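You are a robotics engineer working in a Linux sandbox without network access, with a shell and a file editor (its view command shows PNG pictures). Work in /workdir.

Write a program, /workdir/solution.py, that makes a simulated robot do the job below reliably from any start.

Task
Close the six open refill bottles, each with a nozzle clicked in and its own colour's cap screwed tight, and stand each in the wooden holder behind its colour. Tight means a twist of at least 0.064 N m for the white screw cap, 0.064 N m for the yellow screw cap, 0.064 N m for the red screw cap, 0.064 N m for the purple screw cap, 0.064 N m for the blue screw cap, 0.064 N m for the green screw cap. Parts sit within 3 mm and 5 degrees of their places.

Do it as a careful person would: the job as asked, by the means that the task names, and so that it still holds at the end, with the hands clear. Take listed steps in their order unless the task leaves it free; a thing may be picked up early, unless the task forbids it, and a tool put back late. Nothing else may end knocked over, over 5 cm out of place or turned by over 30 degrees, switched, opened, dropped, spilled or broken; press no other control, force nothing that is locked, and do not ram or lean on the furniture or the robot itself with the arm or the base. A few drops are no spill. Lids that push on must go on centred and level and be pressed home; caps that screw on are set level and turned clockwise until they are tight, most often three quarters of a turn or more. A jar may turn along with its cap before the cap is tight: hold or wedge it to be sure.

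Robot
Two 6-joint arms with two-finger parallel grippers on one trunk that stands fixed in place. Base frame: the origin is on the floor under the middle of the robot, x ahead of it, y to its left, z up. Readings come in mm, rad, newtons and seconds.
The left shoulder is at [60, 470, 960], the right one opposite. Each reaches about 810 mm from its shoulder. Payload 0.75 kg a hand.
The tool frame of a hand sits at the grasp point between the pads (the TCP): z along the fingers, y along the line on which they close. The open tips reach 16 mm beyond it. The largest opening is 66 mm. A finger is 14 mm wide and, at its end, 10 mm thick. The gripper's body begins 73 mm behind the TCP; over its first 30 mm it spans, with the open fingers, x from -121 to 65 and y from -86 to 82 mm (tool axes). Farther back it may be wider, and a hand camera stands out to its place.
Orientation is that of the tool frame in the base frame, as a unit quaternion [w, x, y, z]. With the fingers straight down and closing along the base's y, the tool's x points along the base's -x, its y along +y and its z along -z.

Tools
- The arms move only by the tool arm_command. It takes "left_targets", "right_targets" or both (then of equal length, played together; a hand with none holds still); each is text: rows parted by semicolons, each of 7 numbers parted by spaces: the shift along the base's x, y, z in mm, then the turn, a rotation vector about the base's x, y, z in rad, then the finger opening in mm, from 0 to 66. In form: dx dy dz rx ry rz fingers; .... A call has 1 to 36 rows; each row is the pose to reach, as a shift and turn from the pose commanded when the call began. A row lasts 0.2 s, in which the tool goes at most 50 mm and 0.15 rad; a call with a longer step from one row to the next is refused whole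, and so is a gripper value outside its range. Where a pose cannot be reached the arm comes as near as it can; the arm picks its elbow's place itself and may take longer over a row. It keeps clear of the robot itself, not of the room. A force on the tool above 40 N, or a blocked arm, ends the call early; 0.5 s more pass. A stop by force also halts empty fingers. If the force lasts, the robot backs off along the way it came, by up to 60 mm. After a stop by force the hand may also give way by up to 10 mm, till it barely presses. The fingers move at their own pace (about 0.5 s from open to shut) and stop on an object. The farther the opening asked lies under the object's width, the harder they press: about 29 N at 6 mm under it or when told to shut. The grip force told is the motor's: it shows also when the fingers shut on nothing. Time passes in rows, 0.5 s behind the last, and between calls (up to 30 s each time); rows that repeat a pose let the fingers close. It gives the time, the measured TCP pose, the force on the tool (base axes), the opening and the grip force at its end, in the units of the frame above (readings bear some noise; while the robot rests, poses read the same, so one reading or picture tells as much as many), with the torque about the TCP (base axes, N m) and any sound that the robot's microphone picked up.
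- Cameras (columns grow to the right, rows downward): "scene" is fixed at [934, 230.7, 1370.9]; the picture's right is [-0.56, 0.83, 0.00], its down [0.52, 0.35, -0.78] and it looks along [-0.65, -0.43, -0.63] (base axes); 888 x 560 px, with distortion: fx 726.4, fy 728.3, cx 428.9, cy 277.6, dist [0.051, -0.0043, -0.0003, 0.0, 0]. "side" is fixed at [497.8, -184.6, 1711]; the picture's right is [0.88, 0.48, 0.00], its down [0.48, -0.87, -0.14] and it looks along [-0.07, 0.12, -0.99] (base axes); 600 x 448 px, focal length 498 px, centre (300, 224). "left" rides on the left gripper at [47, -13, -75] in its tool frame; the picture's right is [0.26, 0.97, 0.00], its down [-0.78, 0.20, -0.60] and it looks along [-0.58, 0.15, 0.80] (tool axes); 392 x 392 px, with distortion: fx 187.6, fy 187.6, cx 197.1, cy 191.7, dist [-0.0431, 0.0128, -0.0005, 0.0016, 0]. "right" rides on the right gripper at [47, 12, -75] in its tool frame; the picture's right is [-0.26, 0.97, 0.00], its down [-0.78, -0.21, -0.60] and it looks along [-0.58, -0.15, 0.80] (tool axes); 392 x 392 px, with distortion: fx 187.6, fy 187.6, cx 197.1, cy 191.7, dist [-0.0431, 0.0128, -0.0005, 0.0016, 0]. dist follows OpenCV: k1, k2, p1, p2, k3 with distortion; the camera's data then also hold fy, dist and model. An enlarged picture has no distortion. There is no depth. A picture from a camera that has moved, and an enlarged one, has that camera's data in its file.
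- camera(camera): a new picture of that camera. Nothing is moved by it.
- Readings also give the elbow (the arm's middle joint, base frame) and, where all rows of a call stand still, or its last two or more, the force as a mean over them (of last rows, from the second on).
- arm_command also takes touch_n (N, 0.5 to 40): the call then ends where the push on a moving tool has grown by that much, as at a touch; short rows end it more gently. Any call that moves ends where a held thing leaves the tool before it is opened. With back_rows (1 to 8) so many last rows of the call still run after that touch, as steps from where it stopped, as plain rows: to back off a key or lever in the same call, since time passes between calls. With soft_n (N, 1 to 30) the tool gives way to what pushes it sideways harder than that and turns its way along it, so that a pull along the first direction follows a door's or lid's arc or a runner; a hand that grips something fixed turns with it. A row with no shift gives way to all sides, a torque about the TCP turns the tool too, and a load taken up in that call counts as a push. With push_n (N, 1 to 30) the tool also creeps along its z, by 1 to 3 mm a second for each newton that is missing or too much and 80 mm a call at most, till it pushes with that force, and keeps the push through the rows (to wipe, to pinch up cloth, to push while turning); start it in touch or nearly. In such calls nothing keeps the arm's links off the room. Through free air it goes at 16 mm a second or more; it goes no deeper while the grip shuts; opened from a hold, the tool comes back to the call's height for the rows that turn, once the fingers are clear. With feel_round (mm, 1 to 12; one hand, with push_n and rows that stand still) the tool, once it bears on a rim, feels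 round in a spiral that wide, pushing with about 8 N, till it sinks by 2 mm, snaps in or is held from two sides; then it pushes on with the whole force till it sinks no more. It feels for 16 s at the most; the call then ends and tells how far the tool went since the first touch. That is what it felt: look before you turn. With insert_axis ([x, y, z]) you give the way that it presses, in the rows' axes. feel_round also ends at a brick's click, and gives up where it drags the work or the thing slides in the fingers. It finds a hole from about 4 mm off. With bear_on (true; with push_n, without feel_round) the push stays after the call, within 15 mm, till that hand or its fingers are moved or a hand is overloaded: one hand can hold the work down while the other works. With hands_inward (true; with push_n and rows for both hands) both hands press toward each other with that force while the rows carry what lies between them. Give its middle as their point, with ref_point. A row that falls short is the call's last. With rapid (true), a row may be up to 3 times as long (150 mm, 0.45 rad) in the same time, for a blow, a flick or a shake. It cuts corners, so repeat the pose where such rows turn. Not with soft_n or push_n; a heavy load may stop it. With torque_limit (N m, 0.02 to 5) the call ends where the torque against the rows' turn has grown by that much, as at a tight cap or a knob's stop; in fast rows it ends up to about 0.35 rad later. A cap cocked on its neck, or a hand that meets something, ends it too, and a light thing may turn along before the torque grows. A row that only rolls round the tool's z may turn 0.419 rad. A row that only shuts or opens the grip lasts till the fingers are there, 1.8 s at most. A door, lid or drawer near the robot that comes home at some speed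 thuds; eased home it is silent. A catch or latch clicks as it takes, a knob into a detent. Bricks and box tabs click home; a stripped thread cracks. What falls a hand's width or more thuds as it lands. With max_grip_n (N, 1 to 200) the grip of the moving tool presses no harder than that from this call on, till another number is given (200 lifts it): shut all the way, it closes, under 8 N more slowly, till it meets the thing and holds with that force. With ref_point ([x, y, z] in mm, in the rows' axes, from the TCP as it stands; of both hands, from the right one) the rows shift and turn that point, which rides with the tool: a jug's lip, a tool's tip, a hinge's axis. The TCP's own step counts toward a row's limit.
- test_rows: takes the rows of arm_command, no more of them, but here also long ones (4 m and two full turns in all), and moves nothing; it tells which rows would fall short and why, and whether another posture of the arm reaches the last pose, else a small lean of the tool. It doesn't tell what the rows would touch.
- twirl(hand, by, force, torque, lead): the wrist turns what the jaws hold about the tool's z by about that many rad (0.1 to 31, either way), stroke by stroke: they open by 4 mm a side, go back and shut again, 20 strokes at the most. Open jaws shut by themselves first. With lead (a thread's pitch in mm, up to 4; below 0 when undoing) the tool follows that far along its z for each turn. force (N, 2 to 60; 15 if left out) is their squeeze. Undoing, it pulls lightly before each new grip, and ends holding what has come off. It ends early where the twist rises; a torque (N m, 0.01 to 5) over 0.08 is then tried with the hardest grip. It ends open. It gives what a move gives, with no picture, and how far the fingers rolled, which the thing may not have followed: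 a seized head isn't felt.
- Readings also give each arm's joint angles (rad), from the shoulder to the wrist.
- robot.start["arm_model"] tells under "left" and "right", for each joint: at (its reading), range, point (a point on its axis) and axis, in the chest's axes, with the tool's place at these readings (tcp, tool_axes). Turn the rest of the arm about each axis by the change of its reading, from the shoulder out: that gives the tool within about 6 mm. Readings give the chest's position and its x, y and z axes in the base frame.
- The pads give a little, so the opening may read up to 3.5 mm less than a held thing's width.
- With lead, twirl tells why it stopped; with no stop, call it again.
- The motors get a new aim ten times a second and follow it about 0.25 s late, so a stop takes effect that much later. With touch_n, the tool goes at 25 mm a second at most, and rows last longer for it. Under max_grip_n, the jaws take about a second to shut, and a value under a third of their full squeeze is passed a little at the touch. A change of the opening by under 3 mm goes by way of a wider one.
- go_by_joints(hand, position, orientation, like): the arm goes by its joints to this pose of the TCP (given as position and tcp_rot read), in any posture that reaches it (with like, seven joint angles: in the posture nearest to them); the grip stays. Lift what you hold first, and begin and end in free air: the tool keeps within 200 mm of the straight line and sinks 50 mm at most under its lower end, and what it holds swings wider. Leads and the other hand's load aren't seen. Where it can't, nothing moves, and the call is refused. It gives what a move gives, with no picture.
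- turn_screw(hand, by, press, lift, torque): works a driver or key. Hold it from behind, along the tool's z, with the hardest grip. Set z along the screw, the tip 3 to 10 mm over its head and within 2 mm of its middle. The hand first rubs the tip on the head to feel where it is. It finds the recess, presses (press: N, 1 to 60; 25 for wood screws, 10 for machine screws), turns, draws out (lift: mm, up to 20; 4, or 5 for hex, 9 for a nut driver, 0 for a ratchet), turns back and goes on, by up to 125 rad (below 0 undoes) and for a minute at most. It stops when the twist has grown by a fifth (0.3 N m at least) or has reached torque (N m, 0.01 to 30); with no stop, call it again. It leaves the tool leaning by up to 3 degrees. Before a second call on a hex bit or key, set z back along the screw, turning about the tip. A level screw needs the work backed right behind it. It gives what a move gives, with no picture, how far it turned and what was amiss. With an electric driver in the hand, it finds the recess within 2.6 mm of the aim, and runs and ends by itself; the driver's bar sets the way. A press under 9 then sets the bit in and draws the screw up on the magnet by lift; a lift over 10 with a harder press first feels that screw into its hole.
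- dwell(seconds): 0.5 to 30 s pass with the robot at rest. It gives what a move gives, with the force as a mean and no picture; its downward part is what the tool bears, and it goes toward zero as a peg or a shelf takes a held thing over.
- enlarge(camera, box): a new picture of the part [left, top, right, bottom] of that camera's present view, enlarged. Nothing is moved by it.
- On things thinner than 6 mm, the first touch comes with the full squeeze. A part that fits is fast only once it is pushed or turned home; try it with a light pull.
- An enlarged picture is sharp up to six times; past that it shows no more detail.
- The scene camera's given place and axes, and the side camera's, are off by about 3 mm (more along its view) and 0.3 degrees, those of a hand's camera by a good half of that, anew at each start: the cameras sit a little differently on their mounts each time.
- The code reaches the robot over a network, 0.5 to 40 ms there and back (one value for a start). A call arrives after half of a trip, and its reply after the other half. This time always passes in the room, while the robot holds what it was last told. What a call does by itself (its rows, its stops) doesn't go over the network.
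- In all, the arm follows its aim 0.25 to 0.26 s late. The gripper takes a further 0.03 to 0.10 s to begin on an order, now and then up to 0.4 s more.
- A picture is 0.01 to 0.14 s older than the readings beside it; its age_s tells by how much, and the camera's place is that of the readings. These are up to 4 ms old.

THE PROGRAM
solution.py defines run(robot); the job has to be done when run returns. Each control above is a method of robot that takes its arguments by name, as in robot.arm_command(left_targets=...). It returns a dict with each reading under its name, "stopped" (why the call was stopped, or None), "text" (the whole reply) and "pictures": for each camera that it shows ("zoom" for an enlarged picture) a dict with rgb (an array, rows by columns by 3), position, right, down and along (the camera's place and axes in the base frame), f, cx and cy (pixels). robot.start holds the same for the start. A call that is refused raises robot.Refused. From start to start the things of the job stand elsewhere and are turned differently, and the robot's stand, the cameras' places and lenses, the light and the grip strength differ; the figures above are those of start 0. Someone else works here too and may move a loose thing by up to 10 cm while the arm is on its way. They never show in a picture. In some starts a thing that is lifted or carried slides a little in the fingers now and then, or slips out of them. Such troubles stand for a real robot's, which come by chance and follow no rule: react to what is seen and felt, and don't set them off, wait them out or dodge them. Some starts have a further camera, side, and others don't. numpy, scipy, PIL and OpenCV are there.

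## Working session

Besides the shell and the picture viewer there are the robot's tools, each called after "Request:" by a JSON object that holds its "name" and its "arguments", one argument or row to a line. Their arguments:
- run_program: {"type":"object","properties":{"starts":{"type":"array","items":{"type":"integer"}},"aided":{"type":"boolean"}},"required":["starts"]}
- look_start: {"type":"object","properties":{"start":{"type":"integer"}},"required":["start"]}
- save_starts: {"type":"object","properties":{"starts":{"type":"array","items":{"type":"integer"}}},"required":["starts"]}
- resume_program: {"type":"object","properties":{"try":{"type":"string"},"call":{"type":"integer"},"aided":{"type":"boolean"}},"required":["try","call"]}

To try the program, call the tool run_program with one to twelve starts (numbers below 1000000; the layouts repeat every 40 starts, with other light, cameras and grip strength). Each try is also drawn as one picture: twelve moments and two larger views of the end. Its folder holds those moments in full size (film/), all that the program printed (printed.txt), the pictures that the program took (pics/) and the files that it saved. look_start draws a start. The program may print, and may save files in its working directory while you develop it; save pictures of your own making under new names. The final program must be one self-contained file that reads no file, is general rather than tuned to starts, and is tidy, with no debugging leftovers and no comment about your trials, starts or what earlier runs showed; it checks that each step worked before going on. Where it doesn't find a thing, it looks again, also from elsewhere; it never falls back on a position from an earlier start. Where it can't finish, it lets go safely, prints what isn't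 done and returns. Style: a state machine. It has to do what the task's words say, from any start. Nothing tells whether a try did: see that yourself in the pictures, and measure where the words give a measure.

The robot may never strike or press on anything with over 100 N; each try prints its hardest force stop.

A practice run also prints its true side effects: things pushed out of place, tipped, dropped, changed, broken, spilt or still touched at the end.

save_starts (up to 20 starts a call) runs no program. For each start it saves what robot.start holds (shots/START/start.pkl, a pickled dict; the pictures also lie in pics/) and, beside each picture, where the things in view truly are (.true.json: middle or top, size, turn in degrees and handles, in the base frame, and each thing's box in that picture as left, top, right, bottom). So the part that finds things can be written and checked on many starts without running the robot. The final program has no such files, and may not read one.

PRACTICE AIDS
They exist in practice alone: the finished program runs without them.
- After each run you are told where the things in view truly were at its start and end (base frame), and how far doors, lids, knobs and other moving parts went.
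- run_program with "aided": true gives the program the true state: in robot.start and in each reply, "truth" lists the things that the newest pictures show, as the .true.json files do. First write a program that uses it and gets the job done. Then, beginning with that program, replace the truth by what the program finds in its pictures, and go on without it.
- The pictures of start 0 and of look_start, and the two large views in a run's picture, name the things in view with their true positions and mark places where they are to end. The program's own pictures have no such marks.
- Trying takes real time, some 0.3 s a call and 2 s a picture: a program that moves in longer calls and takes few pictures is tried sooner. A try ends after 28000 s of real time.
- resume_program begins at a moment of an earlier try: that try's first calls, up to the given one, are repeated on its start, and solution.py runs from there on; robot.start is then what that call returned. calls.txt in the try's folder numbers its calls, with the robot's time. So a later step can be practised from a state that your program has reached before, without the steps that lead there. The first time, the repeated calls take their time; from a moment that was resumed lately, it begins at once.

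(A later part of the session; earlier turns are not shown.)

```bash
cd /workdir; cat src/p3c_views.py src/p4_arm.py
```

```text
# ---------------------------------------------------------------------------
# Pictures, and the outlines that things make in them.
# ---------------------------------------------------------------------------

HUES = {"red": (5, 22), "yellow": (55, 22), "green": (122, 42), "blue": (213, 26), "purple": (266, 34)}
COLOURS = (*HUES, "white")
STILL = np.zeros((1, 1, 2))
FINE_FIT, GOOD_FIT, POOR_FIT = 0.6, 0.45, 0.2


def ramp(value, low, high):
    return np.clip((value - low) / (high - low), 0, 1)


def balanced(rgb):
    """The picture without the cast that its grey parts show."""
    top = rgb.max(2)
    grey = rgb[(rgb.min(2) > 0.62 * top) & (top > 40) & (top < 200)]
    if len(grey) < 100:
        return rgb
    cast = np.median(grey / grey.mean(1, keepdims=True), 0)
    return np.clip(rgb * cast ** (ramp(rgb.min(2, keepdims=True), 170, 250) - 1), 0, 255).astype(np.float32)


def tint(rgb, colour):
    """How much each pixel is of a colour, from 0 to 1."""
    hue, saturation, value = cv2.split(cv2.cvtColor(rgb / 255, cv2.COLOR_RGB2HSV))
    if colour == "white":
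        coloured = np.max([tint(rgb, other) for other in HUES], 0)
        return (1 - coloured) * ramp(saturation, 0.36, 0.22) * ramp(value, 0.12, 0.25)
    middle, width = HUES[colour]
    depth = ramp(saturation + 0.15 * ramp(value, 0.85, 1) * (colour == "yellow"), 0.22, 0.4)
    return ramp(abs((hue - middle + 180) % 360 - 180), width, 0.6 * width) * depth * ramp(value, 0.05, 0.15)


def grain(rgb):
    """The direction of the edges, as a vector of twice its angle and of a length under 1."""
    across, down = (cv2.Sobel(rgb, -1, 1 - k, k) / 8 for k in (0, 1))
    uu, vv, uv = (across ** 2).sum(2), (down ** 2).sum(2), (across * down).sum(2)
    return cv2.GaussianBlur(np.dstack([uu - vv, 2 * uv]) / (uu + vv + 40)[..., None], (0, 0), 0.6)


def sample(image, pixels):
    return cv2.remap(image, pixels.astype(np.float32), None, cv2.INTER_LINEAR)


def lattice(reach, step):
    """A square grid of plane offsets."""
    run = np.arange(-int(reach / step), int(reach / step) + 1) * step
    return np.dstack(np.meshgrid(run, run))


class View:
    """A picture with its camera."""

    def __init__(self, picture, camera):
        self.camera, self.rgb = camera, np.ascontiguousarray(picture["rgb"])
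        self.size = np.array(self.rgb.shape[1::-1])
        self.focal = np.array([picture["f"], picture.get("fy", picture["f"])], float)
        self.centre = np.array([picture["cx"], picture["cy"]], float) - 0.5
        self.lens = np.array(picture.get("dist", np.zeros(5)), float)
        self.smooth = cv2.GaussianBlur(self.rgb.astype(np.float32), (0, 0), 0.7)
        self.layers = {}
        self.aim()

    def aim(self):
        self.eye, self.axes = self.camera.pose()

    def pixels(self, points):
        local = (points - self.eye) @ self.axes
        depth = np.maximum(local[..., 2], 1.0)
        u, v = local[..., 0] / depth, local[..., 1] / depth
        if self.lens.any():
            k1, k2, p1, p2, k3 = self.lens
            r2 = np.minimum(u * u + v * v, 3)
            gain = 1 + r2 * (k1 + r2 * (k2 + r2 * k3))
            u, v = (u * gain + 2 * p1 * u * v + p2 * (r2 + 2 * u * u),
                    v * gain + p1 * (r2 + 2 * v * v) + 2 * p2 * u * v)
        return np.stack([u, v], -1) * self.focal + self.centre

    def scale(self, point):
        """Pixels to a millimetre at a point."""
        return self.focal[0] / max((point - self.eye) @ self.axes[:, 2], 1.0)

    def contains(self, pixels, margin=3):
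        return ((pixels > margin) & (pixels < self.size - 1 - margin)).all(-1)

    def layer(self, name, shrink):
        """The picture at a smaller size: as it is ("rgb"), its "grain", or the tint of a colour."""
        if (name, shrink) not in self.layers:
            if name == "rgb":
                small = cv2.resize(self.rgb.astype(np.float32), None, None, 1 / shrink, 1 / shrink, cv2.INTER_AREA)
                image = balanced(cv2.GaussianBlur(small, (0, 0), 0.6))
            else:
                rgb = self.layer("rgb", shrink)
                image = grain(rgb) if name == "grain" else tint(rgb, name)
            self.layers[name, shrink] = image
        return self.layers[name, shrink]

    def probe(self, name, pixels, scale):
        """A layer's values at pixels, made as coarse as suits things of this scale."""
        shrink = 1.5 ** max(0, round(np.log(scale / 1.3) / np.log(1.5)))
        return sample(self.layer(name, shrink), (pixels + 0.5) / shrink - 0.5)

    def edges(self, pixels, normals, reach):
        """Offset and strength of the likeliest edge along each normal."""
        steps = np.arange(-np.ceil(reach) - 1.5, np.ceil(reach) + 1.6, 0.5)
        line = sample(self.smooth, np.clip(pixels[:, None] + normals[:, None] * steps[:, None], 0, self.size - 1))
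        contrast, steps = norm(line[:, 4:] - line[:, :-4]), steps[2:-2]
        before, here, after = contrast[:, :-2], contrast[:, 1:-1], contrast[:, 2:]
        peak = (here >= after) & (here > before)
        best = np.argmax(np.sqrt(here) * peak * np.exp(-0.5 * (steps[1:-1] / reach) ** 2), 1)
        before, here, after, peak = (a[np.arange(len(best)), best] for a in (before, here, after, peak))
        nudge = 0.25 * (before - after) / np.minimum(before - 2 * here + after, -1e-6)
        return steps[1:-1][best] + nudge * peak, here * peak


class Outline:
    """The visible part of the outline that a shape at a pose has in a view."""

    def __init__(self, view, shape, colour, pose, screens=(), step=2.0):
        self.view, self.shape, self.colour, self.pose = view, shape, colour, pose
        self.scale = view.scale(place(pose, shape.middle))
        points, tangents, normals = shape.outline(place(invert(pose), view.eye), step)
        world = place(pose, points)
        pixels = view.pixels(world)
        seen = view.contains(pixels)
        for screen, at, margin in screens:
            if seen.any():
                back = invert(at)
                seen[seen] = ~screen.hides(place(back, world[seen]), place(back, view.eye), margin)
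        self.share, self.points, self.world, self.spots = seen.mean(), points[seen], world[seen], pixels[seen]
        run = unit(self.motion(tangents[seen] @ pose[1].T))
        across = run[:, ::-1] * [1, -1]
        outward = (self.motion(normals[seen] @ pose[1].T) * across).sum(1)
        self.normals = across * np.where(outward < 0, -1, 1)[:, None]
        self.rates = np.stack([self.motion(axis) for axis in np.eye(3)], -1)

    def motion(self, direction):
        """How fast the points move in the picture as they move along a direction."""
        return (self.view.pixels(self.world + 0.05 * direction) - self.spots) / 0.05

    def likeness(self, colour, offsets=STILL):
        """How surely the inside is of a colour, for each row of pixel offsets."""
        inside = self.spots + offsets - self.normals * max(2.2 * self.scale, 1.8)
        share = self.view.probe(colour, inside, self.scale).mean(1)
        return ramp(share, 0.55, 0.85) if colour == "white" else ramp(share, 0.05, 0.3)

    def scores(self, offsets=STILL):
        """How well the outline suits edges and colour, for each row of pixel offsets."""
        (u, v), field = self.normals.T, self.view.probe("grain", self.spots + offsets, self.scale)
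        edges = field.reshape(len(field), -1) @ np.c_[u * u - v * v, 2 * u * v].ravel().astype(np.float32) / len(u)
        return edges * self.likeness(self.colour, offsets) if self.colour else edges

    def level_scores(self, shifts):
        """The scores for level shifts of the shape."""
        return self.scores(np.tensordot(shifts, self.rates[..., :2], (1, 2)))

    def slide(self, reach):
        """The best score, and its pose, within a level shift of this reach."""
        shifts = lattice(reach, 0.75).reshape(-1, 2)
        scores = self.level_scores(shifts)
        return scores.max(), shifted(self.pose, np.r_[shifts[scores.argmax()], 0])


class Trace(Outline):
    """A thing's outline, tied to the filter's state."""

    def __init__(self, view, thing, screens):
        step = max(0.8, 2.5 / view.scale(thing.middle()))
        super().__init__(view, thing.shape, None if thing.held() else thing.colour, thing.pose(), screens, step)
        self.thing, self.coarse = thing, max(1.0, self.scale / 3)
        rates = np.einsum("ni,nij->nj", self.normals, self.rates)
        self.rows = np.c_[rates, np.cross(self.world - self.pose[0], rates)]
        self.slope = thing.slope() - carried(view.camera.slope(), self.pose[0] - view.eye)

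    def pixels(self):
        return self.view.pixels(place(self.thing.pose(), self.points))

    def strayed(self, fit):
        """May an outline that fits this badly belong a few millimetres off?"""
        if fit > FINE_FIT or self.share < 0.3 or len(self.points) < 20:
            return False
        shifts = lattice(7 * self.scale, self.coarse).reshape(-1, 1, 2)
        scores = self.scores(shifts + self.pixels() - self.spots)
        here = scores[norm(shifts[:, 0]) < 1.5 * self.coarse].max()
        return scores.max() > max(0.3, here + 0.1 * (fit > GOOD_FIT) - 0.01)

    def doubt(self, cov):
        """Standard deviation of the outline's place in the picture, in pixels."""
        local = self.slope @ cov @ self.slope.T
        return np.sqrt(np.einsum("ni,ij,nj->n", self.rows, local, self.rows).max())

    def evidence(self, offsets, weights, blur):
        """Information on the filter's state from outline offsets that share errors of pose and size."""
        rows = np.c_[self.rows, np.full(len(offsets), self.scale)]
        matrix, vector = rows.T @ (rows * weights[:, None]), rows.T @ (weights * offsets)
        shared = 0.08 + blur / self.scale
        damp = np.linalg.inv(np.eye(7) + matrix * np.r_[spread(shared, 0.003), shared] ** 2)
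        return self.slope.T @ (damp @ matrix)[:6, :6] @ self.slope, self.slope.T @ (damp @ vector)[:6]


# ---------------------------------------------------------------------------
# An arm: its readings, their errors, and moves that allow for soft joints.
# ---------------------------------------------------------------------------

SOFTNESS = np.array([3.0, 2.3, 2.1, 20.0, 6.0, 20.0]) * 1e-3
GIVE = np.array([3.0, 2.6, 3.8, 20.0, 8.0, 0.0]) * 1e-6
FRICTION = np.array([2.0, 5.0, 4.0, 1.5, 2.0, 2.0]) * 1e-3
LOAD_FRICTION = np.array([0, 1.2, 0, 0, 0, 0]) * 1e-3
ERROR_PRIOR = np.r_[0.05, 0.03, 0.03, 0.05, 0.05, 0.05, 9, 9, 4, 0.012, 0.012, 0.012]
SLACK = spread(0.5, 0.002)


class Trouble(Exception):
    """A step did not work out."""


def camera_pose(picture):
    axes = np.c_[picture["right"], picture["down"], picture["along"]]
    return np.array(picture["position"], float), Rotation.from_matrix(axes).as_matrix()


class Arm:
    def __init__(self, robot, side, belief):
        self.robot, self.side, self.belief = robot, side, belief
        self.errors, self.slack = belief.claim(12), belief.claim(6)
        belief.restart(self.errors, ERROR_PRIOR)
        belief.restart(self.slack, SLACK)
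        self.joints = None
        self.read(robot.start)
        mount = compose(invert(forward(side, self.joints)), camera_pose(robot.start["pictures"][side]))
        self.camera = Frame(belief, mount, spread(1.3, 0.003), self)
        self.command, self.opening = self.joints + self.lag(self.joints, 0), OPEN
        self.heading, self.trim = np.zeros((2, 6))

    def read(self, reply):
        side = self.side
        w, *xyz = reply[side + "_tcp_rot"]
        pose = np.array(reply[side + "_position"], float), Rotation.from_quat([*xyz, w]).as_matrix()
        joints = np.delete(reply[side + "_joint angles"], 2) * JOINT_SIGN[side]
        weights = 1 / spread(0.08, 0.0007)
        matrix = np.r_[jacobian(side, joints) * weights[:, None], np.eye(6) / 0.0006]
        misfit = np.r_[gap(pose, forward(side, joints)) * weights, np.zeros(6)]
        joints = joints + np.linalg.lstsq(matrix, misfit, rcond=None)[0]
        if self.joints is not None:
            self.belief.fade(self.slack, SLACK, np.exp(-norm(joints - self.joints) / 1.5))
        self.joints, self.stopped = joints, reply.get("stopped")
        self.snapped = "snap" in reply.get("text", "").partition("heard")[2]
        self.force, self.moment = np.array(reply[side + "_force"]), np.array(reply[side + "_moment"])
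        self.width, self.squeeze = reply[side + "_grip_width"], reply[side + "_grasp_force"]

    def footing(self):
        """The true pose of the frame in which the readings are reckoned."""
        errors = self.belief.mean[self.errors]
        axes = turn(errors[9:])
        return SHOULDER[self.side] + errors[6:9] - axes @ SHOULDER[self.side], axes

    def pose(self, joints=None):
        """Where the tool truly is at these joint readings."""
        joints = self.joints if joints is None else joints
        slack = self.belief.mean[self.slack]
        point, axes = compose(self.footing(), forward(self.side, joints + self.belief.mean[self.errors][:6]))
        return point + slack[:3], turn(slack[3:]) @ axes

    def bodies(self, fingers_only=False):
        """The arm's blocks with their poses."""
        tool = self.pose()
        parts = finger_parts(self.width) if fingers_only else hand_parts(self.width)
        links = chain(self.side, self.joints)
        limbs = [] if fingers_only else [(UPPER_ARM, links[1]), (FOREARM, links[2])]
        return [(block, compose(tool, at)) for block, at in parts] + limbs

    def slope(self):
        slope = np.zeros((6, len(self.belief.mean)))
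        by_joints = jacobian(self.side, self.joints + self.belief.mean[self.errors][:6])
        by_footing = carried(np.eye(6), self.pose()[0] - SHOULDER[self.side])
        slope[:, self.errors] = np.c_[np.kron(np.eye(2), self.footing()[1]) @ by_joints, by_footing]
        slope[:, self.slack] = np.eye(6)
        return slope

    def solve(self, pose, margin=0.0):
        """The joint readings at which the tool truly has one or many poses; NaN where it cannot."""
        slack = self.belief.mean[self.slack]
        pose = compose(invert(self.footing()), (pose[0] - slack[:3], turn(-slack[3:]) @ pose[1]))
        joints = inverse(self.side, pose) - self.belief.mean[self.errors][:6]
        fits = ((joints > JOINT_LOW + margin) & (joints < JOINT_HIGH - margin)).all(-1, keepdims=True)
        return np.where(fits, joints, np.nan)

    def lag(self, joints, heading):
        """How far the command must lead joints that move this way."""
        torque = gravity_torque(self.side, joints)
        return -SOFTNESS * torque + heading * (FRICTION + LOAD_FRICTION * abs(torque))

    def send(self, commands, opening=None):
        """Play joint commands as rows; tells whether they ran to their end."""
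        self.opening = self.opening if opening is None else opening
        for first in range(0, len(commands), 36):
            origin, batch = forward(self.side, self.command), commands[first:first + 36]
            rows = "; ".join(" ".join(f"{value:.5f}" for value in (*gap(forward(self.side, joints), origin),
                                                                   self.opening)) for joints in batch)
            reply = self.robot.arm_command(**{self.side + "_targets": rows})
            self.read(reply)
            self.command = batch[-1]
            if self.stopped or abs(self.command - self.lag(self.joints, 0) - self.joints).max() > 0.12:
                self.command, self.heading = self.joints + self.lag(self.joints, 0), np.zeros(6)
                return False
        return True

    def divide(self, start, end, pace):
        """Joint commands from start to end in steps that a row can take."""
        for count in itertools.count(1):
            steps = np.linspace(start, end, count + 1)
            poses = [forward(self.side, joints) for joints in steps]
            gaps = np.array([gap(b, a) for a, b in zip(poses, poses[1:])])
            if norm(gaps[:, :3]).max() < pace and norm(gaps[:, 3:]).max() < 0.135:
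                return list(steps[1:])

    def follow(self, path, opening=None, pace=40.0, pressed=False):
        """Lead the joints through these readings, ahead by their sag, their friction and a trim.

        The trim is what the command now leads by beyond that, unless the tool is pressed on something.
        """
        start, last, commands = self.joints, self.joints, [self.command]
        if not pressed:
            self.trim = self.command - start - self.lag(start, self.heading)
        for joints in path:
            change = joints - last
            wanted = np.sign(change) * np.where(abs(change) > 0.01, 1.0, 0.8)
            reverses = (abs(change) > 5e-4) & (wanted * (wanted - self.heading) > 0)
            self.heading, last = np.where(reverses, wanted, self.heading), joints
            commands += self.divide(commands[-1], joints + self.trim + self.lag(joints, self.heading), pace)
        done = self.send(commands[1:], opening)
        moved = (self.joints - start) * self.heading > 5e-4
        self.heading = np.where(moved, np.sign(self.heading), self.heading)
        return done

    def push(self, shift, force, roll=0.0):
        """Shift and turn the tool by a little, and make it bear down with a force."""
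        rates = jacobian(self.side, self.joints)
        change = np.linalg.solve(rates, shift) - GIVE * rates[2] * 0.8 * (force - self.force[2])
        change[5] += roll
        self.heading = np.zeros(6)
        return self.send(self.divide(self.command, self.command + change, 6))

    def grip(self, opening):
        return self.send([self.command], opening)

    def line(self, pose):
        """Joint readings along the straight way to a pose."""
        start = self.pose()
        way = gap(pose, start)
        count = int(max(norm(way[:3]) / 30, norm(way[3:]) / 0.11)) + 1
        path = [self.solve((start[0] + way[:3] * part, turn(way[3:] * part) @ start[1]))
                for part in np.linspace(0, 1, count + 1)[1:]]
        if np.isnan(path).any():
            raise Trouble(f"the {self.side} arm cannot reach that far")
        return path

    def glide(self, pose, **options):
        return self.follow(self.line(pose), **options)

    def near(self, pose, tolerance):
        miss = gap(self.pose(), pose)
        return norm(miss[:3] * [1, 1, 0.55]) < tolerance and norm(miss[3:]) < 0.02

    def settle(self, pose, tolerance):
        """Glide to a pose and correct until the tool is within the tolerance, or nearly so."""
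        for attempt in range(8):
            if self.near(pose, tolerance * (1 + 0.08 * attempt)):
                break
            if not self.glide(pose):
                return False
        return True
```

```bash
cd /workdir; cat src/p5_sight.py
```

```text
# ---------------------------------------------------------------------------
# The world as the program knows it, and how pictures keep that up to date.
# ---------------------------------------------------------------------------

class World:
    def __init__(self, robot):
        self.robot, self.belief = robot, Belief()
        self.arms = {side: Arm(robot, side, self.belief) for side in SIDES}
        self.cameras = {side: arm.camera for side, arm in self.arms.items()}
        self.lenses = {}
        for name, picture in robot.start["pictures"].items():
            if name not in SIDES:
                self.cameras[name] = Frame(self.belief, camera_pose(picture), spread(3.5, 0.005))
            self.lenses[name] = View(picture, self.cameras[name])
        self.fixed = [name for name in self.cameras if name not in SIDES]
        self.holder = Thing(self.belief, "holder", None, HOLDER)
        self.bottles = {colour: Thing(self.belief, "bottle", colour, BOTTLE) for colour in COLOURS}
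        self.caps = {colour: Thing(self.belief, "cap", colour, CAP) for colour in COLOURS}
        nozzles = [Thing(self.belief, "nozzle", "white", RACKED_NOZZLE) for _ in COLOURS]
        self.things = [self.holder, *self.bottles.values(), *self.caps.values(), *nozzles]

    def placed(self):
        return [thing for thing in self.things if thing.placed]

    def riders(self, carrier, kind=None):
        return [thing for thing in self.things if thing.parent is carrier and kind in (None, thing.kind)]

    def held(self):
        return [thing for thing in self.things if thing.held()]

    def missing(self):
        """The things that have to be sought; what rides on a bottle is found with it."""
        return [thing for thing in self.things if not thing.seen and thing.parent in (None, self.holder)]

    def plug(self, bottle):
        """The nozzle in a bottle is now one with it."""
        self.things.remove(self.riders(bottle)[0])
        bottle.shape = PLUGGED_BOTTLE

    def close(self, bottle):
        """The cap on a bottle is now one with it."""
        self.things.remove(self.caps[bottle.colour])
        bottle.shape = CLOSED_BOTTLE

    def picture(self, name, centre=None, radius=None):
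        """A new view from a camera: the whole, or enlarged round a point."""
        if centre is None:
            picture = self.robot.camera(camera=name)["pictures"][name]
        else:
            lens = self.lenses[name]
            lens.aim()
            half = lens.size * np.clip(radius * lens.scale(centre) / lens.size[1], 1 / 12, 0.49)
            middle = np.clip(lens.pixels(centre), half, lens.size - half)
            box = [round(value) for value in np.r_[middle - half, middle + half]]
            picture = self.robot.enlarge(camera=name, box=box)["pictures"]["zoom"]
        return View(picture, self.cameras[name])

    def robot_screens(self, view):
        """The robot's blocks that a camera may see, with their poses and margins."""
        found = [(BASE, (np.zeros(3), np.eye(3)), 5.0)]
        for arm in self.arms.values():
            own = arm.camera is view.camera
            found += [(block, at, 1.0 if own else 3.0) for block, at in arm.bodies(fingers_only=own)]
        return [(block, at, margin) for block, at, margin in found
                if block.distance(place(invert(at), view.eye)) > margin]

    def screens(self, view, middle, extent, but=None):
        """Whatever may stand between a camera and a body."""
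        found = [(other.shape, other.pose(), -0.25 if other is self.holder else 0.5)
                 for other in self.things if other.seen and other is not but]
        ray = unit(middle - view.eye)
        return [(shape, at, margin) for shape, at, margin in found + self.robot_screens(view)
                if norm(np.cross(place(at, shape.middle) - view.eye, ray)) < 1.3 * (shape.extent + extent)]

    def traces(self, view, things):
        view.aim()
        found = []
        for thing in things:
            middle, extent = thing.middle(), thing.shape.extent
            ahead = (middle - view.eye) @ view.axes[:, 2] > 0.5 * norm(middle - view.eye)
            if ahead and view.contains(view.pixels(middle), -extent * view.scale(middle)):
                trace = Trace(view, thing, self.screens(view, middle, extent, thing))
                if len(trace.points) >= 8 and trace.share > 0.15:
                    found.append(trace)
        return found

    def adjust(self, prior, findings, blur=0.15):
        """One step of the iterated filter; returns the covariance that it would leave."""
        belief, count = self.belief, len(prior)
        matrix, vector = np.zeros((count, count)), np.zeros(count)
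        for trace, offsets, weights in findings:
            more_matrix, more_vector = trace.evidence(offsets, weights, blur)
            matrix, vector = matrix + more_matrix, vector + more_vector
        cov = np.linalg.solve(np.eye(count) + belief.cov @ matrix, belief.cov)
        belief.mean[:] = prior + cov @ (vector + matrix @ (belief.mean - prior))
        return (cov + cov.T) / 2

    def observe(self, view, things=None):
        """Fit the things' outlines to a view; returns each trace with how well it fits."""
        prior, cov = self.belief.mean.copy(), self.belief.cov
        things = things or self.placed()
        traces = self.traces(view, things)
        firm = [trace for trace in traces if trace.thing.seen]
        if len(firm) > 2 and np.median([trace.doubt(cov) for trace in firm]) > 4:
            cov = self.adjust(prior, common_leads(firm, cov), blur=2.0)
            traces = self.traces(view, things)
        for _ in range(2):
            if any(trace.doubt(cov) > 1.2 * trace.coarse for trace in traces):
                leads = [lead for trace in traces for lead in own_lead(trace, cov)]
                cov = self.adjust(prior, leads, blur=0.8)
                traces = self.traces(view, things)
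        fits = {}
        for reach in (4, 3, 3, 2, 2):
            view.aim()
            findings = []
            for trace in traces:
                reach_here = reach * trace.coarse
                offsets, strength = view.edges(trace.pixels(), trace.normals, reach_here)
                weights = np.minimum(strength / 40, 1) / (1 + (offsets / (0.3 * reach_here)) ** 2)
                fits[trace] = np.mean((abs(offsets) < 0.9 * trace.coarse) & (strength > 12))
                if reach == 2:
                    fits[trace] *= ramp(trace.scores((trace.pixels() - trace.spots)[None])[0], 0.1, 0.25)
                if reach > 2 or fits[trace] > GOOD_FIT:
                    findings.append((trace, offsets, weights / trace.coarse ** 2))
            cov = self.adjust(prior, findings)
        self.belief.cov = cov
        view.aim()
        return fits

    def reconsider(self, view, prior, fits):
        """Try whether the things that fit badly have been nudged; returns the fits that hold."""
        strays = {trace.thing: max(FINE_FIT, fit + 0.15) for trace, fit in fits.items() if trace.strayed(fit)}
        settled = self.belief.copy()
        while strays:
            self.belief.restore(prior)
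            for thing in strays:
                thing.unsettle(view.camera)
            again = self.observe(view)
            proven = [trace.thing for trace, fit in again.items() if fit > strays.get(trace.thing, 1)]
            if len(proven) == len(strays):
                return again
            strays = {thing: strays[thing] for thing in proven}
        self.belief.restore(settled)
        return fits

    def study(self, view):
        """Learn from a view where things are, and whether they are still there; returns those that it shows."""
        prior, shown = self.belief.copy(), set()
        fits = self.reconsider(view, prior, self.observe(view))
        for trace, fit in fits.items():
            if fit > GOOD_FIT:
                trace.thing.confirm(view.eye)
                shown.add(trace.thing)
            elif fit < POOR_FIT and trace.share > 0.6 and trace.scale > 0.6:
                trace.thing.miss()
        return shown

    def study_closely(self, names, things, radius):
        """Study enlarged pictures from those of the cameras that have some of the things in sight."""
        shown = set()
        for name in names:
            if self.traces(self.lenses[name], things):
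                shown |= self.study(self.picture(name, np.mean([thing.middle() for thing in things], 0), radius))
        return shown


def lead(trace, shift, score):
    """A coarse finding: the outline as a whole lies this many pixels off."""
    count = len(trace.points)
    return [(trace, trace.normals @ shift, np.full(count, 4 * score / count / trace.coarse ** 2))] * (score > 0.25)


def own_lead(trace, cov):
    """Seek an outline as far from its place as the doubt allows."""
    doubt = max(trace.doubt(cov), trace.coarse)
    shifts = lattice(3.5 * doubt, max(trace.coarse, doubt / 6)).reshape(-1, 2)
    scores = trace.scores(shifts[:, None])
    best = np.argmax(scores - 0.012 * (norm(shifts) / doubt) ** 2)
    return lead(trace, shifts[best], float(scores[best]))


def common_leads(traces, cov):
    """Seek many outlines that are all off by about the same shift."""
    reach = 3.5 * np.median([trace.doubt(cov) for trace in traces])
    grid = lattice(reach, max(1.5, reach / 40))
    shifts, slack = grid.reshape(-1, 2), len(grid) // 12 * 2 + 3
    maps = [trace.scores(shifts[:, None]).clip(min=0).reshape(grid.shape[:2]) for trace in traces]
    votes = sum(cv2.dilate(scores ** 2, np.ones((slack, slack))) * (0.3 if trace.colour == "white" else 1)
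                for trace, scores in zip(traces, maps))
    near = abs(shifts - shifts[cv2.GaussianBlur(votes, (0, 0), 1).argmax()]).max(1) < reach * slack / len(grid)
    leads = []
    for trace, scores in zip(traces, maps):
        best = np.argmax(scores.ravel() * near)
        leads += lead(trace, shifts[best], float(scores.ravel()[best]))
    return leads
```

```bash
cd /workdir; cat src/p6_find.py src/p7_plan.py
```

```text
# ---------------------------------------------------------------------------
# Finding things whose place is not known.
# ---------------------------------------------------------------------------

BENCH = np.dstack(np.meshgrid(np.arange(200, 800, 2.0), np.arange(-520, 520, 2.0), indexing="ij"))


def bench_points(height):
    return np.dstack([BENCH, np.full(BENCH.shape[:2], float(height))])


def peaks(scores, spacing, least, most):
    """Indices of the highest local maxima of a map."""
    scores = scores.astype(np.float32)
    found = np.argwhere((scores >= cv2.dilate(scores, np.ones((spacing, spacing)))) & (scores > least))
    return sorted(map(tuple, found), key=lambda index: -scores[index])[:most]


def find_holder(world, view):
    """Score and pose of the likeliest row of six round holes."""
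    points = bench_points(TABLE + HOLDER.top)
    pixels = view.pixels(points)
    inside = view.contains(pixels)
    if not inside.any():
        return 0, None
    scale = view.scale(points[inside].mean(0))
    field = view.probe("grain", pixels, scale)
    along_x, along_y = np.gradient(pixels, axis=(0, 1))
    radius, rings = HOLDER.hole_radius / 2, 0
    for angle in np.linspace(0, 2 * np.pi, 24, endpoint=False):
        u, v = unit(along_y * np.cos(angle) - along_x * np.sin(angle)).transpose(2, 0, 1)
        match = (field[..., 0] * (v * v - u * u) - field[..., 1] * 2 * u * v) * inside
        rings = rings + moved(match, radius * np.cos(angle), radius * np.sin(angle)) / 24
    rings, found = cv2.dilate(rings, np.ones((2, 2))), []
    for yaw in np.arange(-np.pi / 2, np.pi / 2, 0.025):
        row = sum(moved(rings, -run * np.sin(yaw) / 2, run * np.cos(yaw) / 2) for run in HOLDER.holes[:, 1])
        found.append((row.max(), yaw, points.reshape(-1, 3)[row.argmax()] - Z * HOLDER.top))
    _, yaw, middle = max(found, key=lambda entry: entry[0])
    poses = [(middle - turn(Z * angle) @ X * HOLDER.holes[0, 0], turn(Z * angle))
             for half in (0, np.pi) for angle in yaw + half + np.linspace(-0.03, 0.03, 5)]
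    screens = world.screens(view, middle, HOLDER.extent, world.holder)
    outlines = [Outline(view, HOLDER, None, pose, screens, 4.0) for pose in poses]
    return max([outline.slide(5) for outline in outlines if outline.share > 0.5],
               key=lambda entry: entry[0], default=(0, None))


def moved(image, rows, columns):
    """The image as seen from this far down and to the right."""
    shift = np.array([[1, 0, -columns], [0, 1, -rows]], float)
    return cv2.warpAffine(image.astype(np.float32), shift, image.shape[::-1])


def taken(world, view):
    """A mask of the pixels that belong to the robot or to things already seen."""
    mask = np.zeros(view.size[::-1], np.float32)
    for thing in world.things:
        if thing.seen and (thing.middle() - view.eye) @ view.axes[:, 2] > 30:
            centres, radii = thing.shape.balls()
            for pixel, radius in zip(view.pixels(place(thing.pose(), centres)), radii * view.scale(thing.middle())):
                cv2.circle(mask, (round(pixel[0]), round(pixel[1])), round(radius), 1, -1)
    for block, at, _ in world.robot_screens(view):
        points = place(at, block.points)
        if ((points - view.eye) @ view.axes[:, 2]).mean() > 0:
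            cv2.fillConvexPoly(mask, cv2.convexHull(view.pixels(points).clip(-9000, 9000).astype(np.int32)), 1)
    return mask


def standing(shape):
    """The shape and pose, over the origin, that a thing has on the bench or in the tray."""
    return [(RACKED_NOZZLE, (Z * NOZZLE_FOOT, np.eye(3))) if shape is NOZZLE else (shape, (Z * TABLE, np.eye(3)))]


def fallen(shape):
    return [(shape, shape.lying(heading)) for heading in np.linspace(0, 2 * np.pi, 20, endpoint=False)]


def candidates(view, options, allowed, mask):
    """Scores, poses and shapes of the places where one of the stances suits the edges."""
    shape, pose = options[0]
    points = bench_points(place(pose, shape.middle)[2])
    pixels = view.pixels(points)
    allowed = allowed & view.contains(pixels) & (sample(mask, pixels) < 0.5)
    if not allowed.any():
        return []
    busy = norm(view.probe("grain", pixels, view.scale(points[allowed].mean(0)))) * (1 - sample(mask, pixels))
    allowed &= cv2.GaussianBlur(busy, (0, 0), shape.radius / 2) > 0.1
    scores = np.zeros((len(options), *allowed.shape))
    for row, column in np.unique(np.argwhere(allowed) // 30, axis=0) * 30:
        cells = np.argwhere(allowed[row:row + 30, column:column + 30]) + (row, column)
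        spots = BENCH[tuple(cells.T)]
        for layer, (shape, pose) in zip(scores, options):
            outline = Outline(view, shape, None, shifted(pose, np.r_[spots.mean(0), 0]))
            if outline.share > 0.5:
                layer[tuple(cells.T)] = outline.level_scores(spots - spots.mean(0))
    found = []
    for index in peaks(scores.max(0), 5, 0.25, 30):
        shape, pose = options[scores[(slice(None), *index)].argmax()]
        outline = Outline(view, shape, None, shifted(pose, np.r_[BENCH[index], 0]))
        if outline.share > 0.5:
            found.append((*outline.slide(3), shape))
    return found


def overlaps(shape, pose, other):
    centres, radii = shape.balls()
    other_centres, other_radii = other.shape.balls()
    distances = norm(place(pose, centres)[:, None] - place(other.pose(), other_centres))
    return (distances - radii[:, None] - other_radii).min() < -2


def find_parts(world, view, missing, allowed, lying):
    """Look for the bottles, caps and nozzles that are missing; returns those found."""
    mask, offers, found = taken(world, view), [], []
    guises = {thing: CLOSED_BOTTLE if world.riders(thing, "cap") else thing.whole() for thing in missing}
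    for shape in dict.fromkeys(guises.values()):
        for options in (standing(shape), fallen(shape))[:1 + lying]:
            offers += [(*offer, shape) for offer in candidates(view, options, allowed, mask)]
    for _, pose, shape, whole in sorted(offers, key=lambda offer: -offer[0] * offer[2].extent ** 0.3):
        if any(other.seen and overlaps(shape, pose, other) for other in world.things):
            continue
        outline = Outline(view, shape, None, pose, world.screens(view, place(pose, shape.middle), shape.extent))
        inner = outline.spots - outline.normals * 2 * outline.scale
        if outline.share < 0.5 or sample(mask, inner[None]).mean() > 0.5:
            continue
        colour = max(COLOURS, key=outline.likeness)
        alike = [thing for thing in missing if guises[thing] is whole and thing.colour == colour and not thing.seen]
        if alike and outline.scores() * outline.likeness(colour) > (0.55 if colour == "white" else 0.45):
            thing = min(alike, key=lambda other: norm(other.pose()[0] - pose[0]))
            thing.shape = shape if whole is NOZZLE else thing.shape
            upright = spread([6, 6, 2.5 if whole is NOZZLE else 0.1], 0)
            thing.turn_up(pose, upright if pose[1][2, 2] > 0.9 else spread([6, 6, 1], [0.04, 0.04, 0.15]))
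            found.append(thing)
            mask = taken(world, view)
    return found


def bareness(world, view):
    """Where a view shows the bench at all, and where it shows it bare."""
    points = bench_points(TABLE)
    pixels = view.pixels(points)
    ahead = (points - view.eye) @ view.axes[:, 2] > 0.5 * norm(points - view.eye)
    shown = ahead & view.contains(pixels) & (sample(cv2.dilate(taken(world, view), np.ones((7, 7))), pixels) < 0.5)
    if not shown.any():
        return shown, shown
    rgb = view.probe("rgb", pixels, view.scale(points[shown].mean(0)))
    top = rgb.max(2)
    grey = (top - rgb.min(2) < 0.22 * top + 6) & (top < 225)
    rough = norm(rgb - cv2.GaussianBlur(rgb, (0, 0), 2.5)) > 8 + 0.12 * top
    return shown, shown & grey & ~rough


def label_samples(world, view):
    """For each of the holder's labels, the sum of red, green and blue in a view, and the count."""
    pose, sums = world.holder.pose(), np.zeros((6, 4))
    patch = corners((-3, 0, 3), np.linspace(-11, 11, 7), (0,))
    for index, centre in enumerate(HOLDER.labels):
        points = place(pose, centre + patch)
        shown = view.contains(view.pixels(points))
        for screen, at, margin in world.screens(view, points.mean(0), 16, world.holder):
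            shown &= ~screen.hides(place(invert(at), points), place(invert(at), view.eye), margin + 1)
        if shown.sum() > 8:
            rgb = view.probe("rgb", view.pixels(points[shown])[None], view.scale(points[0]))[0]
            sums[index] = np.r_[np.median(rgb, 0), 1]
    return sums


def label_order(sums):
    """Which hole belongs to each colour: the match that best explains how the labels differ."""
    pure = np.array([np.cos(np.radians(hue - np.array([0, 120, 240]))) for hue, _ in HUES.values()] + [0 * Z])
    holes, colours = linear_sum_assignment(-(sums[:, :3] / np.maximum(sums[:, 3:], 1)) @ pure.T)
    return {COLOURS[colour]: hole for hole, colour in zip(holes, colours)}


# ---------------------------------------------------------------------------
# Planning. A hand comes down on a thing and leaves it straight upward, and it
# crosses the bench above everything, so only the low poses need to be clear.
# ---------------------------------------------------------------------------

Grip = collections.namedtuple("Grip", "low depth opening width")
Station = collections.namedtuple("Station", "arm pose cost")
Carry = collections.namedtuple("Carry", "thing station goal cost")
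Fitting = collections.namedtuple("Fitting", "clear close marks")

# Heights of a thing over its goal: clear of all there, about to touch, and past each rim that may catch it.
ON_BENCH = Fitting(14.0, 4.0, (2.5,))
IN_MOUTH = Fitting(15.0, 10.5, (6.9,))
ON_NECK = Fitting(38.0, 12.5, (7.0, 2.8))
IN_HOLE = Fitting(30.0, 22.5, (15.0, 2.5))

# low: height of the fingertips on the thing; depth: how far behind the tips its axis passes.
GRIPS = {NOZZLE: Grip(11.8, 3.5, 30.0, 10.8), CAP: Grip(4.0, 9.0, 44.0, 24.5),
         BOTTLE: Grip(58.5, 5.0, 34.0, 14.0), PLUGGED_BOTTLE: Grip(58.5, 5.0, 34.0, 14.0),
         CLOSED_BOTTLE: Grip(CAP_SEAT + 4.0, 9.0, 44.0, 24.5)}
TILTS = np.radians(np.arange(-104, 105, 8))
TURNS = np.array([turn(Z * angle) for angle in np.linspace(0, 2 * np.pi, 30, endpoint=False)])
SIGHT = Block(np.r_[corners((44, 50), (-14, 14), (-75,)), corners((6, 14), (-4, 4), (-5,))])
HEADROOM = TABLE + 122
CARRY_COST = 2.5
SCREW_OPENING = 50.0
SCREW_HEIGHT = 24.0


class Blocked(Trouble):
    """There is no way to do a step as things stand."""


def grasp(shape, tilt):
    """The tool's pose in the frame of a thing that it holds, tilted off the thing's axis."""
    grip, axes = GRIPS[shape], turn(-Y * tilt) @ DOWN
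    height = grip.low + grip.depth * np.cos(tilt) + 5.1 * abs(np.sin(tilt))
    return Z * height - axes @ [3.4, 0, 15 - grip.depth], axes


def round_about(origin, tool):
    """All the ways to have a tool pose that is given in the frame of an upright thing."""
    return compose((origin, TURNS), tool)


def lying_grasp(shape, pose, tilt):
    """The tool's pose that grasps a lying thing from above; NaN where the bench is in the way."""
    along = pose[1][:, 2]
    across = unit(np.cross(Z, along)) * (1 if tilt > 0 else -1)
    tool = compose((pose[0], np.c_[np.cross(across, along), across, along]), grasp(shape, tilt))
    sunk = TABLE + 0.7 - place(tool, hand_corners(0)[0])[:, 2].min()
    return shifted(tool, Z * (max(sunk, 0) if sunk < 2 and abs(tilt) > 0.6 else np.nan))


def stacked(poses):
    return tuple(np.array(column) for column in zip(*poses))


def standing_grasps(shape, origin):
    """Tool poses, by tilt and turn, that hold a thing standing here."""
    return stacked([round_about(origin + (0 if abs(tilt) < 1.3 else np.nan), grasp(shape, tilt)) for tilt in TILTS])


def laying_grasps(shape, spot):
    """Tool poses, by tilt and heading, that hold a thing lying here."""
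    return stacked([round_about(spot * [1, 1, 0], lying_grasp(shape, shape.lying(0), tilt)) for tilt in TILTS])


def pick_grasps(thing):
    if thing.lean() < 0.7:
        return standing_grasps(thing.whole(), thing.pose()[0])
    return tuple(part[:, None] for part in stacked([lying_grasp(thing.whole(), thing.pose(), tilt) for tilt in TILTS]))


def hand_corners(opening):
    """The corners of the finger blades, and those of the rest of the hand."""
    parts = [place(at, block.points) for block, at in hand_parts(opening)]
    return np.concatenate(parts[0:4:2]), np.concatenate([parts[1], *parts[3:], LENS.points])


def clearances(parts, poses, centres, radii):
    """For each of many tool poses, the least distance from parts of the hand to some balls."""
    local = (centres - poses[0][:, None]) @ poses[1]
    return np.min([(block.distance((local - at[0]) @ at[1]) - radii).min(1, initial=99) for block, at in parts], 0)


def excess(value):
    return np.maximum(value, 0) ** 2


class Planner:
    def __init__(self, world):
        self.world = world
        self.shown, self.bare = np.zeros((2, *BENCH.shape[:2]))
        self.tray, self.marks = np.zeros((0, 3)), np.zeros((0, 2))

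    def take_stock(self):
        """Note the tray, and the stretch of the bench that the job's things mark out."""
        things = [thing for thing in self.world.placed() if not thing.parent]
        racked = [thing.pose()[0][:2] for thing in things if thing.shape is RACKED_NOZZLE]
        if len(racked) > 2:
            middle, size, angle = cv2.minAreaRect(np.float32(racked))
            runs = [np.linspace(-side / 2 - 10, side / 2 + 10, int(side / 7) + 4) for side in size]
            self.tray = place((np.r_[middle, TABLE + 9], turn(Z * np.radians(angle))), corners(*runs, (0,)))
        marks = np.concatenate([place(thing.pose(), thing.shape.balls()[0]) for thing in things] + [self.tray])
        self.marks = cv2.convexHull(np.float32(np.r_[self.marks, marks[:, :2]]))[:, 0]
        for thing in things:
            if thing.kind in ("bottle", "cap"):
                self.bare[norm(BENCH - thing.middle()[:2]) < 18] = 99

    def rule_out(self, spot):
        self.shown[norm(BENCH - spot[:2]) < 50] = np.inf

    def balls(self, ignore=()):
        """Centres and radii of the balls that fill everything at rest, but for some things."""
        centres, radii = [self.tray], [np.full(len(self.tray), 4.0)]
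        for thing in self.world.placed():
            if thing not in (*self.world.held(), *ignore):
                more_centres, more_radii = thing.shape.balls()
                centres, radii = centres + [place(thing.pose(), more_centres)], radii + [more_radii]
        return np.concatenate(centres), np.concatenate(radii)

    def level(self):
        """The height above which a hand and its load are clear of everything."""
        centres, radii = self.balls()
        return max((centres[:, 2] + radii).max(initial=0), BASE.points[:, 2].max()) + 16

    def costs(self, arm, poses, opening, balls, foot):
        """How awkward each of many tool poses is, with a load whose foot is this high; infinite if impossible."""
        tips, body = (poses[0][..., None, :] + points @ poses[1].swapaxes(-1, -2) for points in hand_corners(opening))
        joints, halfway, raised = (arm.solve(shifted(poses, Z * (HEADROOM - foot) * part), margin)
                                   for part, margin in ((0, 0.17), (0.5, 0.08), (1, 0.08)))
        able = (abs(joints - halfway) + abs(raised - halfway) < 1.5).all(-1) & (body[..., 2].min(-1) > TABLE + 8)
        costs = np.full(able.shape, np.inf)
        if not able.any():
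            return costs
        joints, raised, tips, body, *poses = (array[able] for array in (joints, raised, tips, body, *poses))
        centres, radii = balls
        near = norm(centres - poses[0].mean(0)) < 200
        centres, radii, whole = centres[near], radii[near], (np.zeros(3), np.eye(3))
        room = np.min([clearances(hand_parts(opening) + [(LENS, whole)], poses, centres, radii),
                       body[..., 2].min(1) - TABLE - 4, BASE.distance(np.hstack([tips, body])).min(1) - 15], 0)
        overhang = np.where(body[..., 2] < TABLE + 200, body[..., 0], 0).max(1) - self.marks[:, 0].max()
        pads = poses[0].mean(0) - Z * 12
        ray = pads + np.outer(np.arange(25, 250, 12), unit(self.world.lenses["scene"].eye - pads))
        hidden = (0.6 * ramp(clearances([(SIGHT, whole)], poses, centres, radii), 4, -2)
                  + 0.5 * ramp(clearances(hand_parts(opening), poses, ray, 0), 12, 0))
        tilt = np.arccos(np.clip(-poses[1][:, 2, 2], -1, 1))
        strain = (3 * excess(1 - joints[:, 2]) + 3 * excess(0.7 - joints[:, 4]) + 30 * excess(0.62 - raised[:, 2])
                  + 0.2 * joints[:, 3] ** 2 + 0.02 * joints[:, 5] ** 2)
        cost = 2 * tilt ** 2 + strain + hidden + excess(12 - room) / 20 + excess(overhang - 55) / 2000
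        costs[able] = np.where(room > 2.5, cost, np.inf)
        return costs

    def table(self, poses, shape, ignore, foot=TABLE):
        """The costs of grasps, by arm, tilt and turn."""
        balls, opening = self.balls(ignore), GRIPS[shape].opening
        return np.array([self.costs(arm, poses, opening, balls, foot) for arm in self.world.arms.values()])

    def pick_table(self, thing):
        partners = [thing.parent] if thing.parent in self.world.bottles.values() else []
        foot = thing.pose()[0][2] if thing.lean() < 0.7 else TABLE
        return self.table(pick_grasps(thing), thing.whole(), [thing, *partners], foot)

    def put_table(self, shape, origin, ignore):
        return self.table(standing_grasps(shape, origin), shape, ignore, origin[2])

    def screw_costs(self, origin, ignore):
        """For each arm, how awkward it is to turn a cap right round on a bottle that stands here."""
        poses, costs = round_about(origin, (Z * (CAP_SEAT + SCREW_HEIGHT), DOWN)), []
        for arm in self.world.arms.values():
            able = np.isfinite(arm.solve(poses, 0.3)).all(1)
            ways = self.costs(arm, poses, SCREW_OPENING, self.balls(ignore), origin[2] + CAP_SEAT)[able]
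            costs.append(0.7 * ways.min() + 0.3 * ways.max() if able.sum() > 23 else np.inf)
        return np.array(costs)

    def screw_station(self, bottle, cap):
        """The tool's pose at the start of a stroke, with the wrist turned back as far as it goes."""
        costs = self.screw_costs(bottle.pose()[0], [bottle, cap])
        if np.isinf(costs.min()):
            raise Blocked(f"the cap on the {bottle} cannot be turned where it stands")
        arm = self.world.arms[SIDES[costs.argmin()]]
        poses = round_about(cap.pose()[0], (Z * SCREW_HEIGHT, DOWN))
        best = np.nanargmin(arm.solve(poses, 0.3)[:, 5])
        return Station(arm, (poses[0][best], poses[1][best]), costs.min())

    def put_costs(self, thing, goal):
        """The costs of the tool poses, by turn, that have a held thing upright at a goal."""
        poses = round_about(goal.origin(), invert(thing.local()))
        return self.costs(thing.parent, poses, GRIPS[thing.shape].opening, self.balls(goal.partners), goal.origin()[2])

    def put_pose(self, thing, goal):
        costs = self.put_costs(thing, goal)
        if np.isinf(costs.min()):
            raise Blocked(f"the {thing} cannot be set down there the way it is held")
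        return compose((goal.origin(), TURNS[costs.argmin()]), invert(thing.local()))

    def spots(self, ignore, room=28.0):
        """Places on the bare bench with room round them."""
        rim = ConvexHull(self.marks).equations
        beyond = (BENCH @ rim[:, :2].T + rim[:, 2]).max(2)
        bare = np.uint8((self.bare > 0) & (self.bare >= 0.7 * self.shown))
        patches = cv2.connectedComponents(cv2.erode(bare, np.ones((3, 3))), connectivity=4)[1]
        joined = np.isin(patches, patches[(beyond < -5) & (patches > 0)])
        free = (joined & (cv2.blur(np.float32(bare), (29, 29)) > 0.96) & (beyond < 110)
                & (BENCH[..., 0] > self.marks[:, 0].min() + 15) & (BENCH[..., 0] < self.marks[:, 0].max() - 20))
        spots = BENCH[5::11, 5::11][free[5::11, 5::11]]
        centres, radii = self.balls(ignore)
        spots = spots[(norm(spots[:, None] - centres[:, :2]) - radii).min(1) > room]
        spots = spots[np.min([norm(spots - point[:2]) for point in SHOULDER.values()], 0) < 690]
        spots = spots[np.argsort(abs(spots[:, 1]) + 0.5 * spots[:, 0])]
        chosen = []
        for spot in spots:
            if all(norm(spot - other) > 28 for other in chosen):
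                chosen.append(spot)
        return [np.r_[spot, TABLE] for spot in chosen[:45]]

    def carry(self, thing, picks, puts, goal, later=0.0):
        """The cheapest way to take a thing up so that the same grasp can set it down."""
        total = picks + puts.min(2, keepdims=True)
        side, *way = np.unravel_index(total.argmin(), total.shape)
        pose = tuple(part[tuple(way)] for part in pick_grasps(thing))
        station = Station(self.world.arms[SIDES[side]], pose, picks[(side, *way)])
        return Carry(thing, station, goal, total.min() + CARRY_COST + later)

    def direct(self, thing, goal):
        puts = self.put_table(thing.whole(), goal.origin(), [thing, *goal.partners])
        return self.carry(thing, self.pick_table(thing), puts, goal)

    def route(self, thing, goal):
        """The first carry on the cheapest way to a goal, with a halt on the bench if that helps."""
        shape, picks = thing.whole(), self.pick_table(thing)
        puts = self.put_table(shape, goal.origin(), [thing, *goal.partners])
        ways = [self.carry(thing, picks, puts, goal)]
        if ways[0].cost > 4 * CARRY_COST and np.isfinite(picks.min() + puts.min()):
            for spot in self.spots([thing]):
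                halts = self.put_table(shape, spot, [thing])
                ways.append(self.carry(thing, picks, halts, Spot(spot), link(halts, puts) + CARRY_COST))
            if thing.lean() > 0.7 and np.isinf(min(way.cost for way in ways)):
                ways += self.layings(thing, picks, puts)
        return min(ways, key=lambda way: way.cost)

    def layings(self, thing, picks, puts):
        """Carries that lay a lying thing down again so that it can be stood up from there."""
        ways = []
        for spot in self.spots([thing], room=thing.shape.extent + 12)[:20]:
            poses = laying_grasps(thing.whole(), spot)
            halts = self.table(poses, thing.whole(), [thing])
            onward = np.minimum((halts + puts.min(2, keepdims=True)).min((0, 1)), 4 * CARRY_COST + halts[:, 19:22].min((0, 1)))
            total = picks.min(2, keepdims=True) + halts + onward
            _, tilt, heading = best = np.unravel_index(total.argmin(), total.shape)
            only = np.full(halts.shape, np.inf)
            only[best] = halts[best]
            bed = Spot(spot, laid=(poses[0][tilt, heading], poses[1][tilt, heading]))
            ways.append(self.carry(thing, picks, only, bed, onward[heading] + 2 * CARRY_COST))
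        return ways

    def workplace(self, bottle, cap, hole):
        """The spot to screw a bottle's cap on at; None if it is best left where it stands."""
        picks, cap_picks = self.pick_table(bottle), self.pick_table(cap)
        shelves = self.put_table(CLOSED_BOTTLE, hole.origin(), [bottle, cap])
        ways = []
        for spot in [None] * int(bottle.lean() < 0.2) + self.spots([bottle]):
            origin = bottle.pose()[0] if spot is None else spot
            cost = self.screw_costs(origin, [bottle]).min()
            if np.isfinite(cost):
                here = self.put_table(CLOSED_BOTTLE, origin, [bottle])
                cost += min(link(cap_picks, here), 4 * CARRY_COST) + min(link(here, shelves), 6 * CARRY_COST)
                ways.append((cost + (0 if spot is None else min(link(picks, here), 6 * CARRY_COST) + CARRY_COST), spot))
        if not ways:
            raise Blocked(f"there is no place to screw the cap on the {bottle}")
        return min(ways, key=lambda way: way[0])[1]


def link(picks, puts):
    """The cost of one carry between two tables of grasps."""
    return (picks.min(2) + puts.min(2)).min() + CARRY_COST


class Spot:
    """A goal on the bench. A thing that is to lie there has its tool pose given."""
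    carrier, partners, fitting = None, (), ON_BENCH

    def __init__(self, point, laid=None):
        self.point, self.laid = point, laid

    def origin(self):
        return self.point


class Socket:
    """A goal on another thing: a bottle's mouth or neck, or a hole of the holder."""
    laid = None

    def __init__(self, carrier, point, fitting):
        self.carrier, self.point, self.fitting = carrier, point, fitting
        self.partners = (carrier,) if carrier.kind == "bottle" else ()

    def origin(self):
        return place(self.carrier.pose(), self.point)
```

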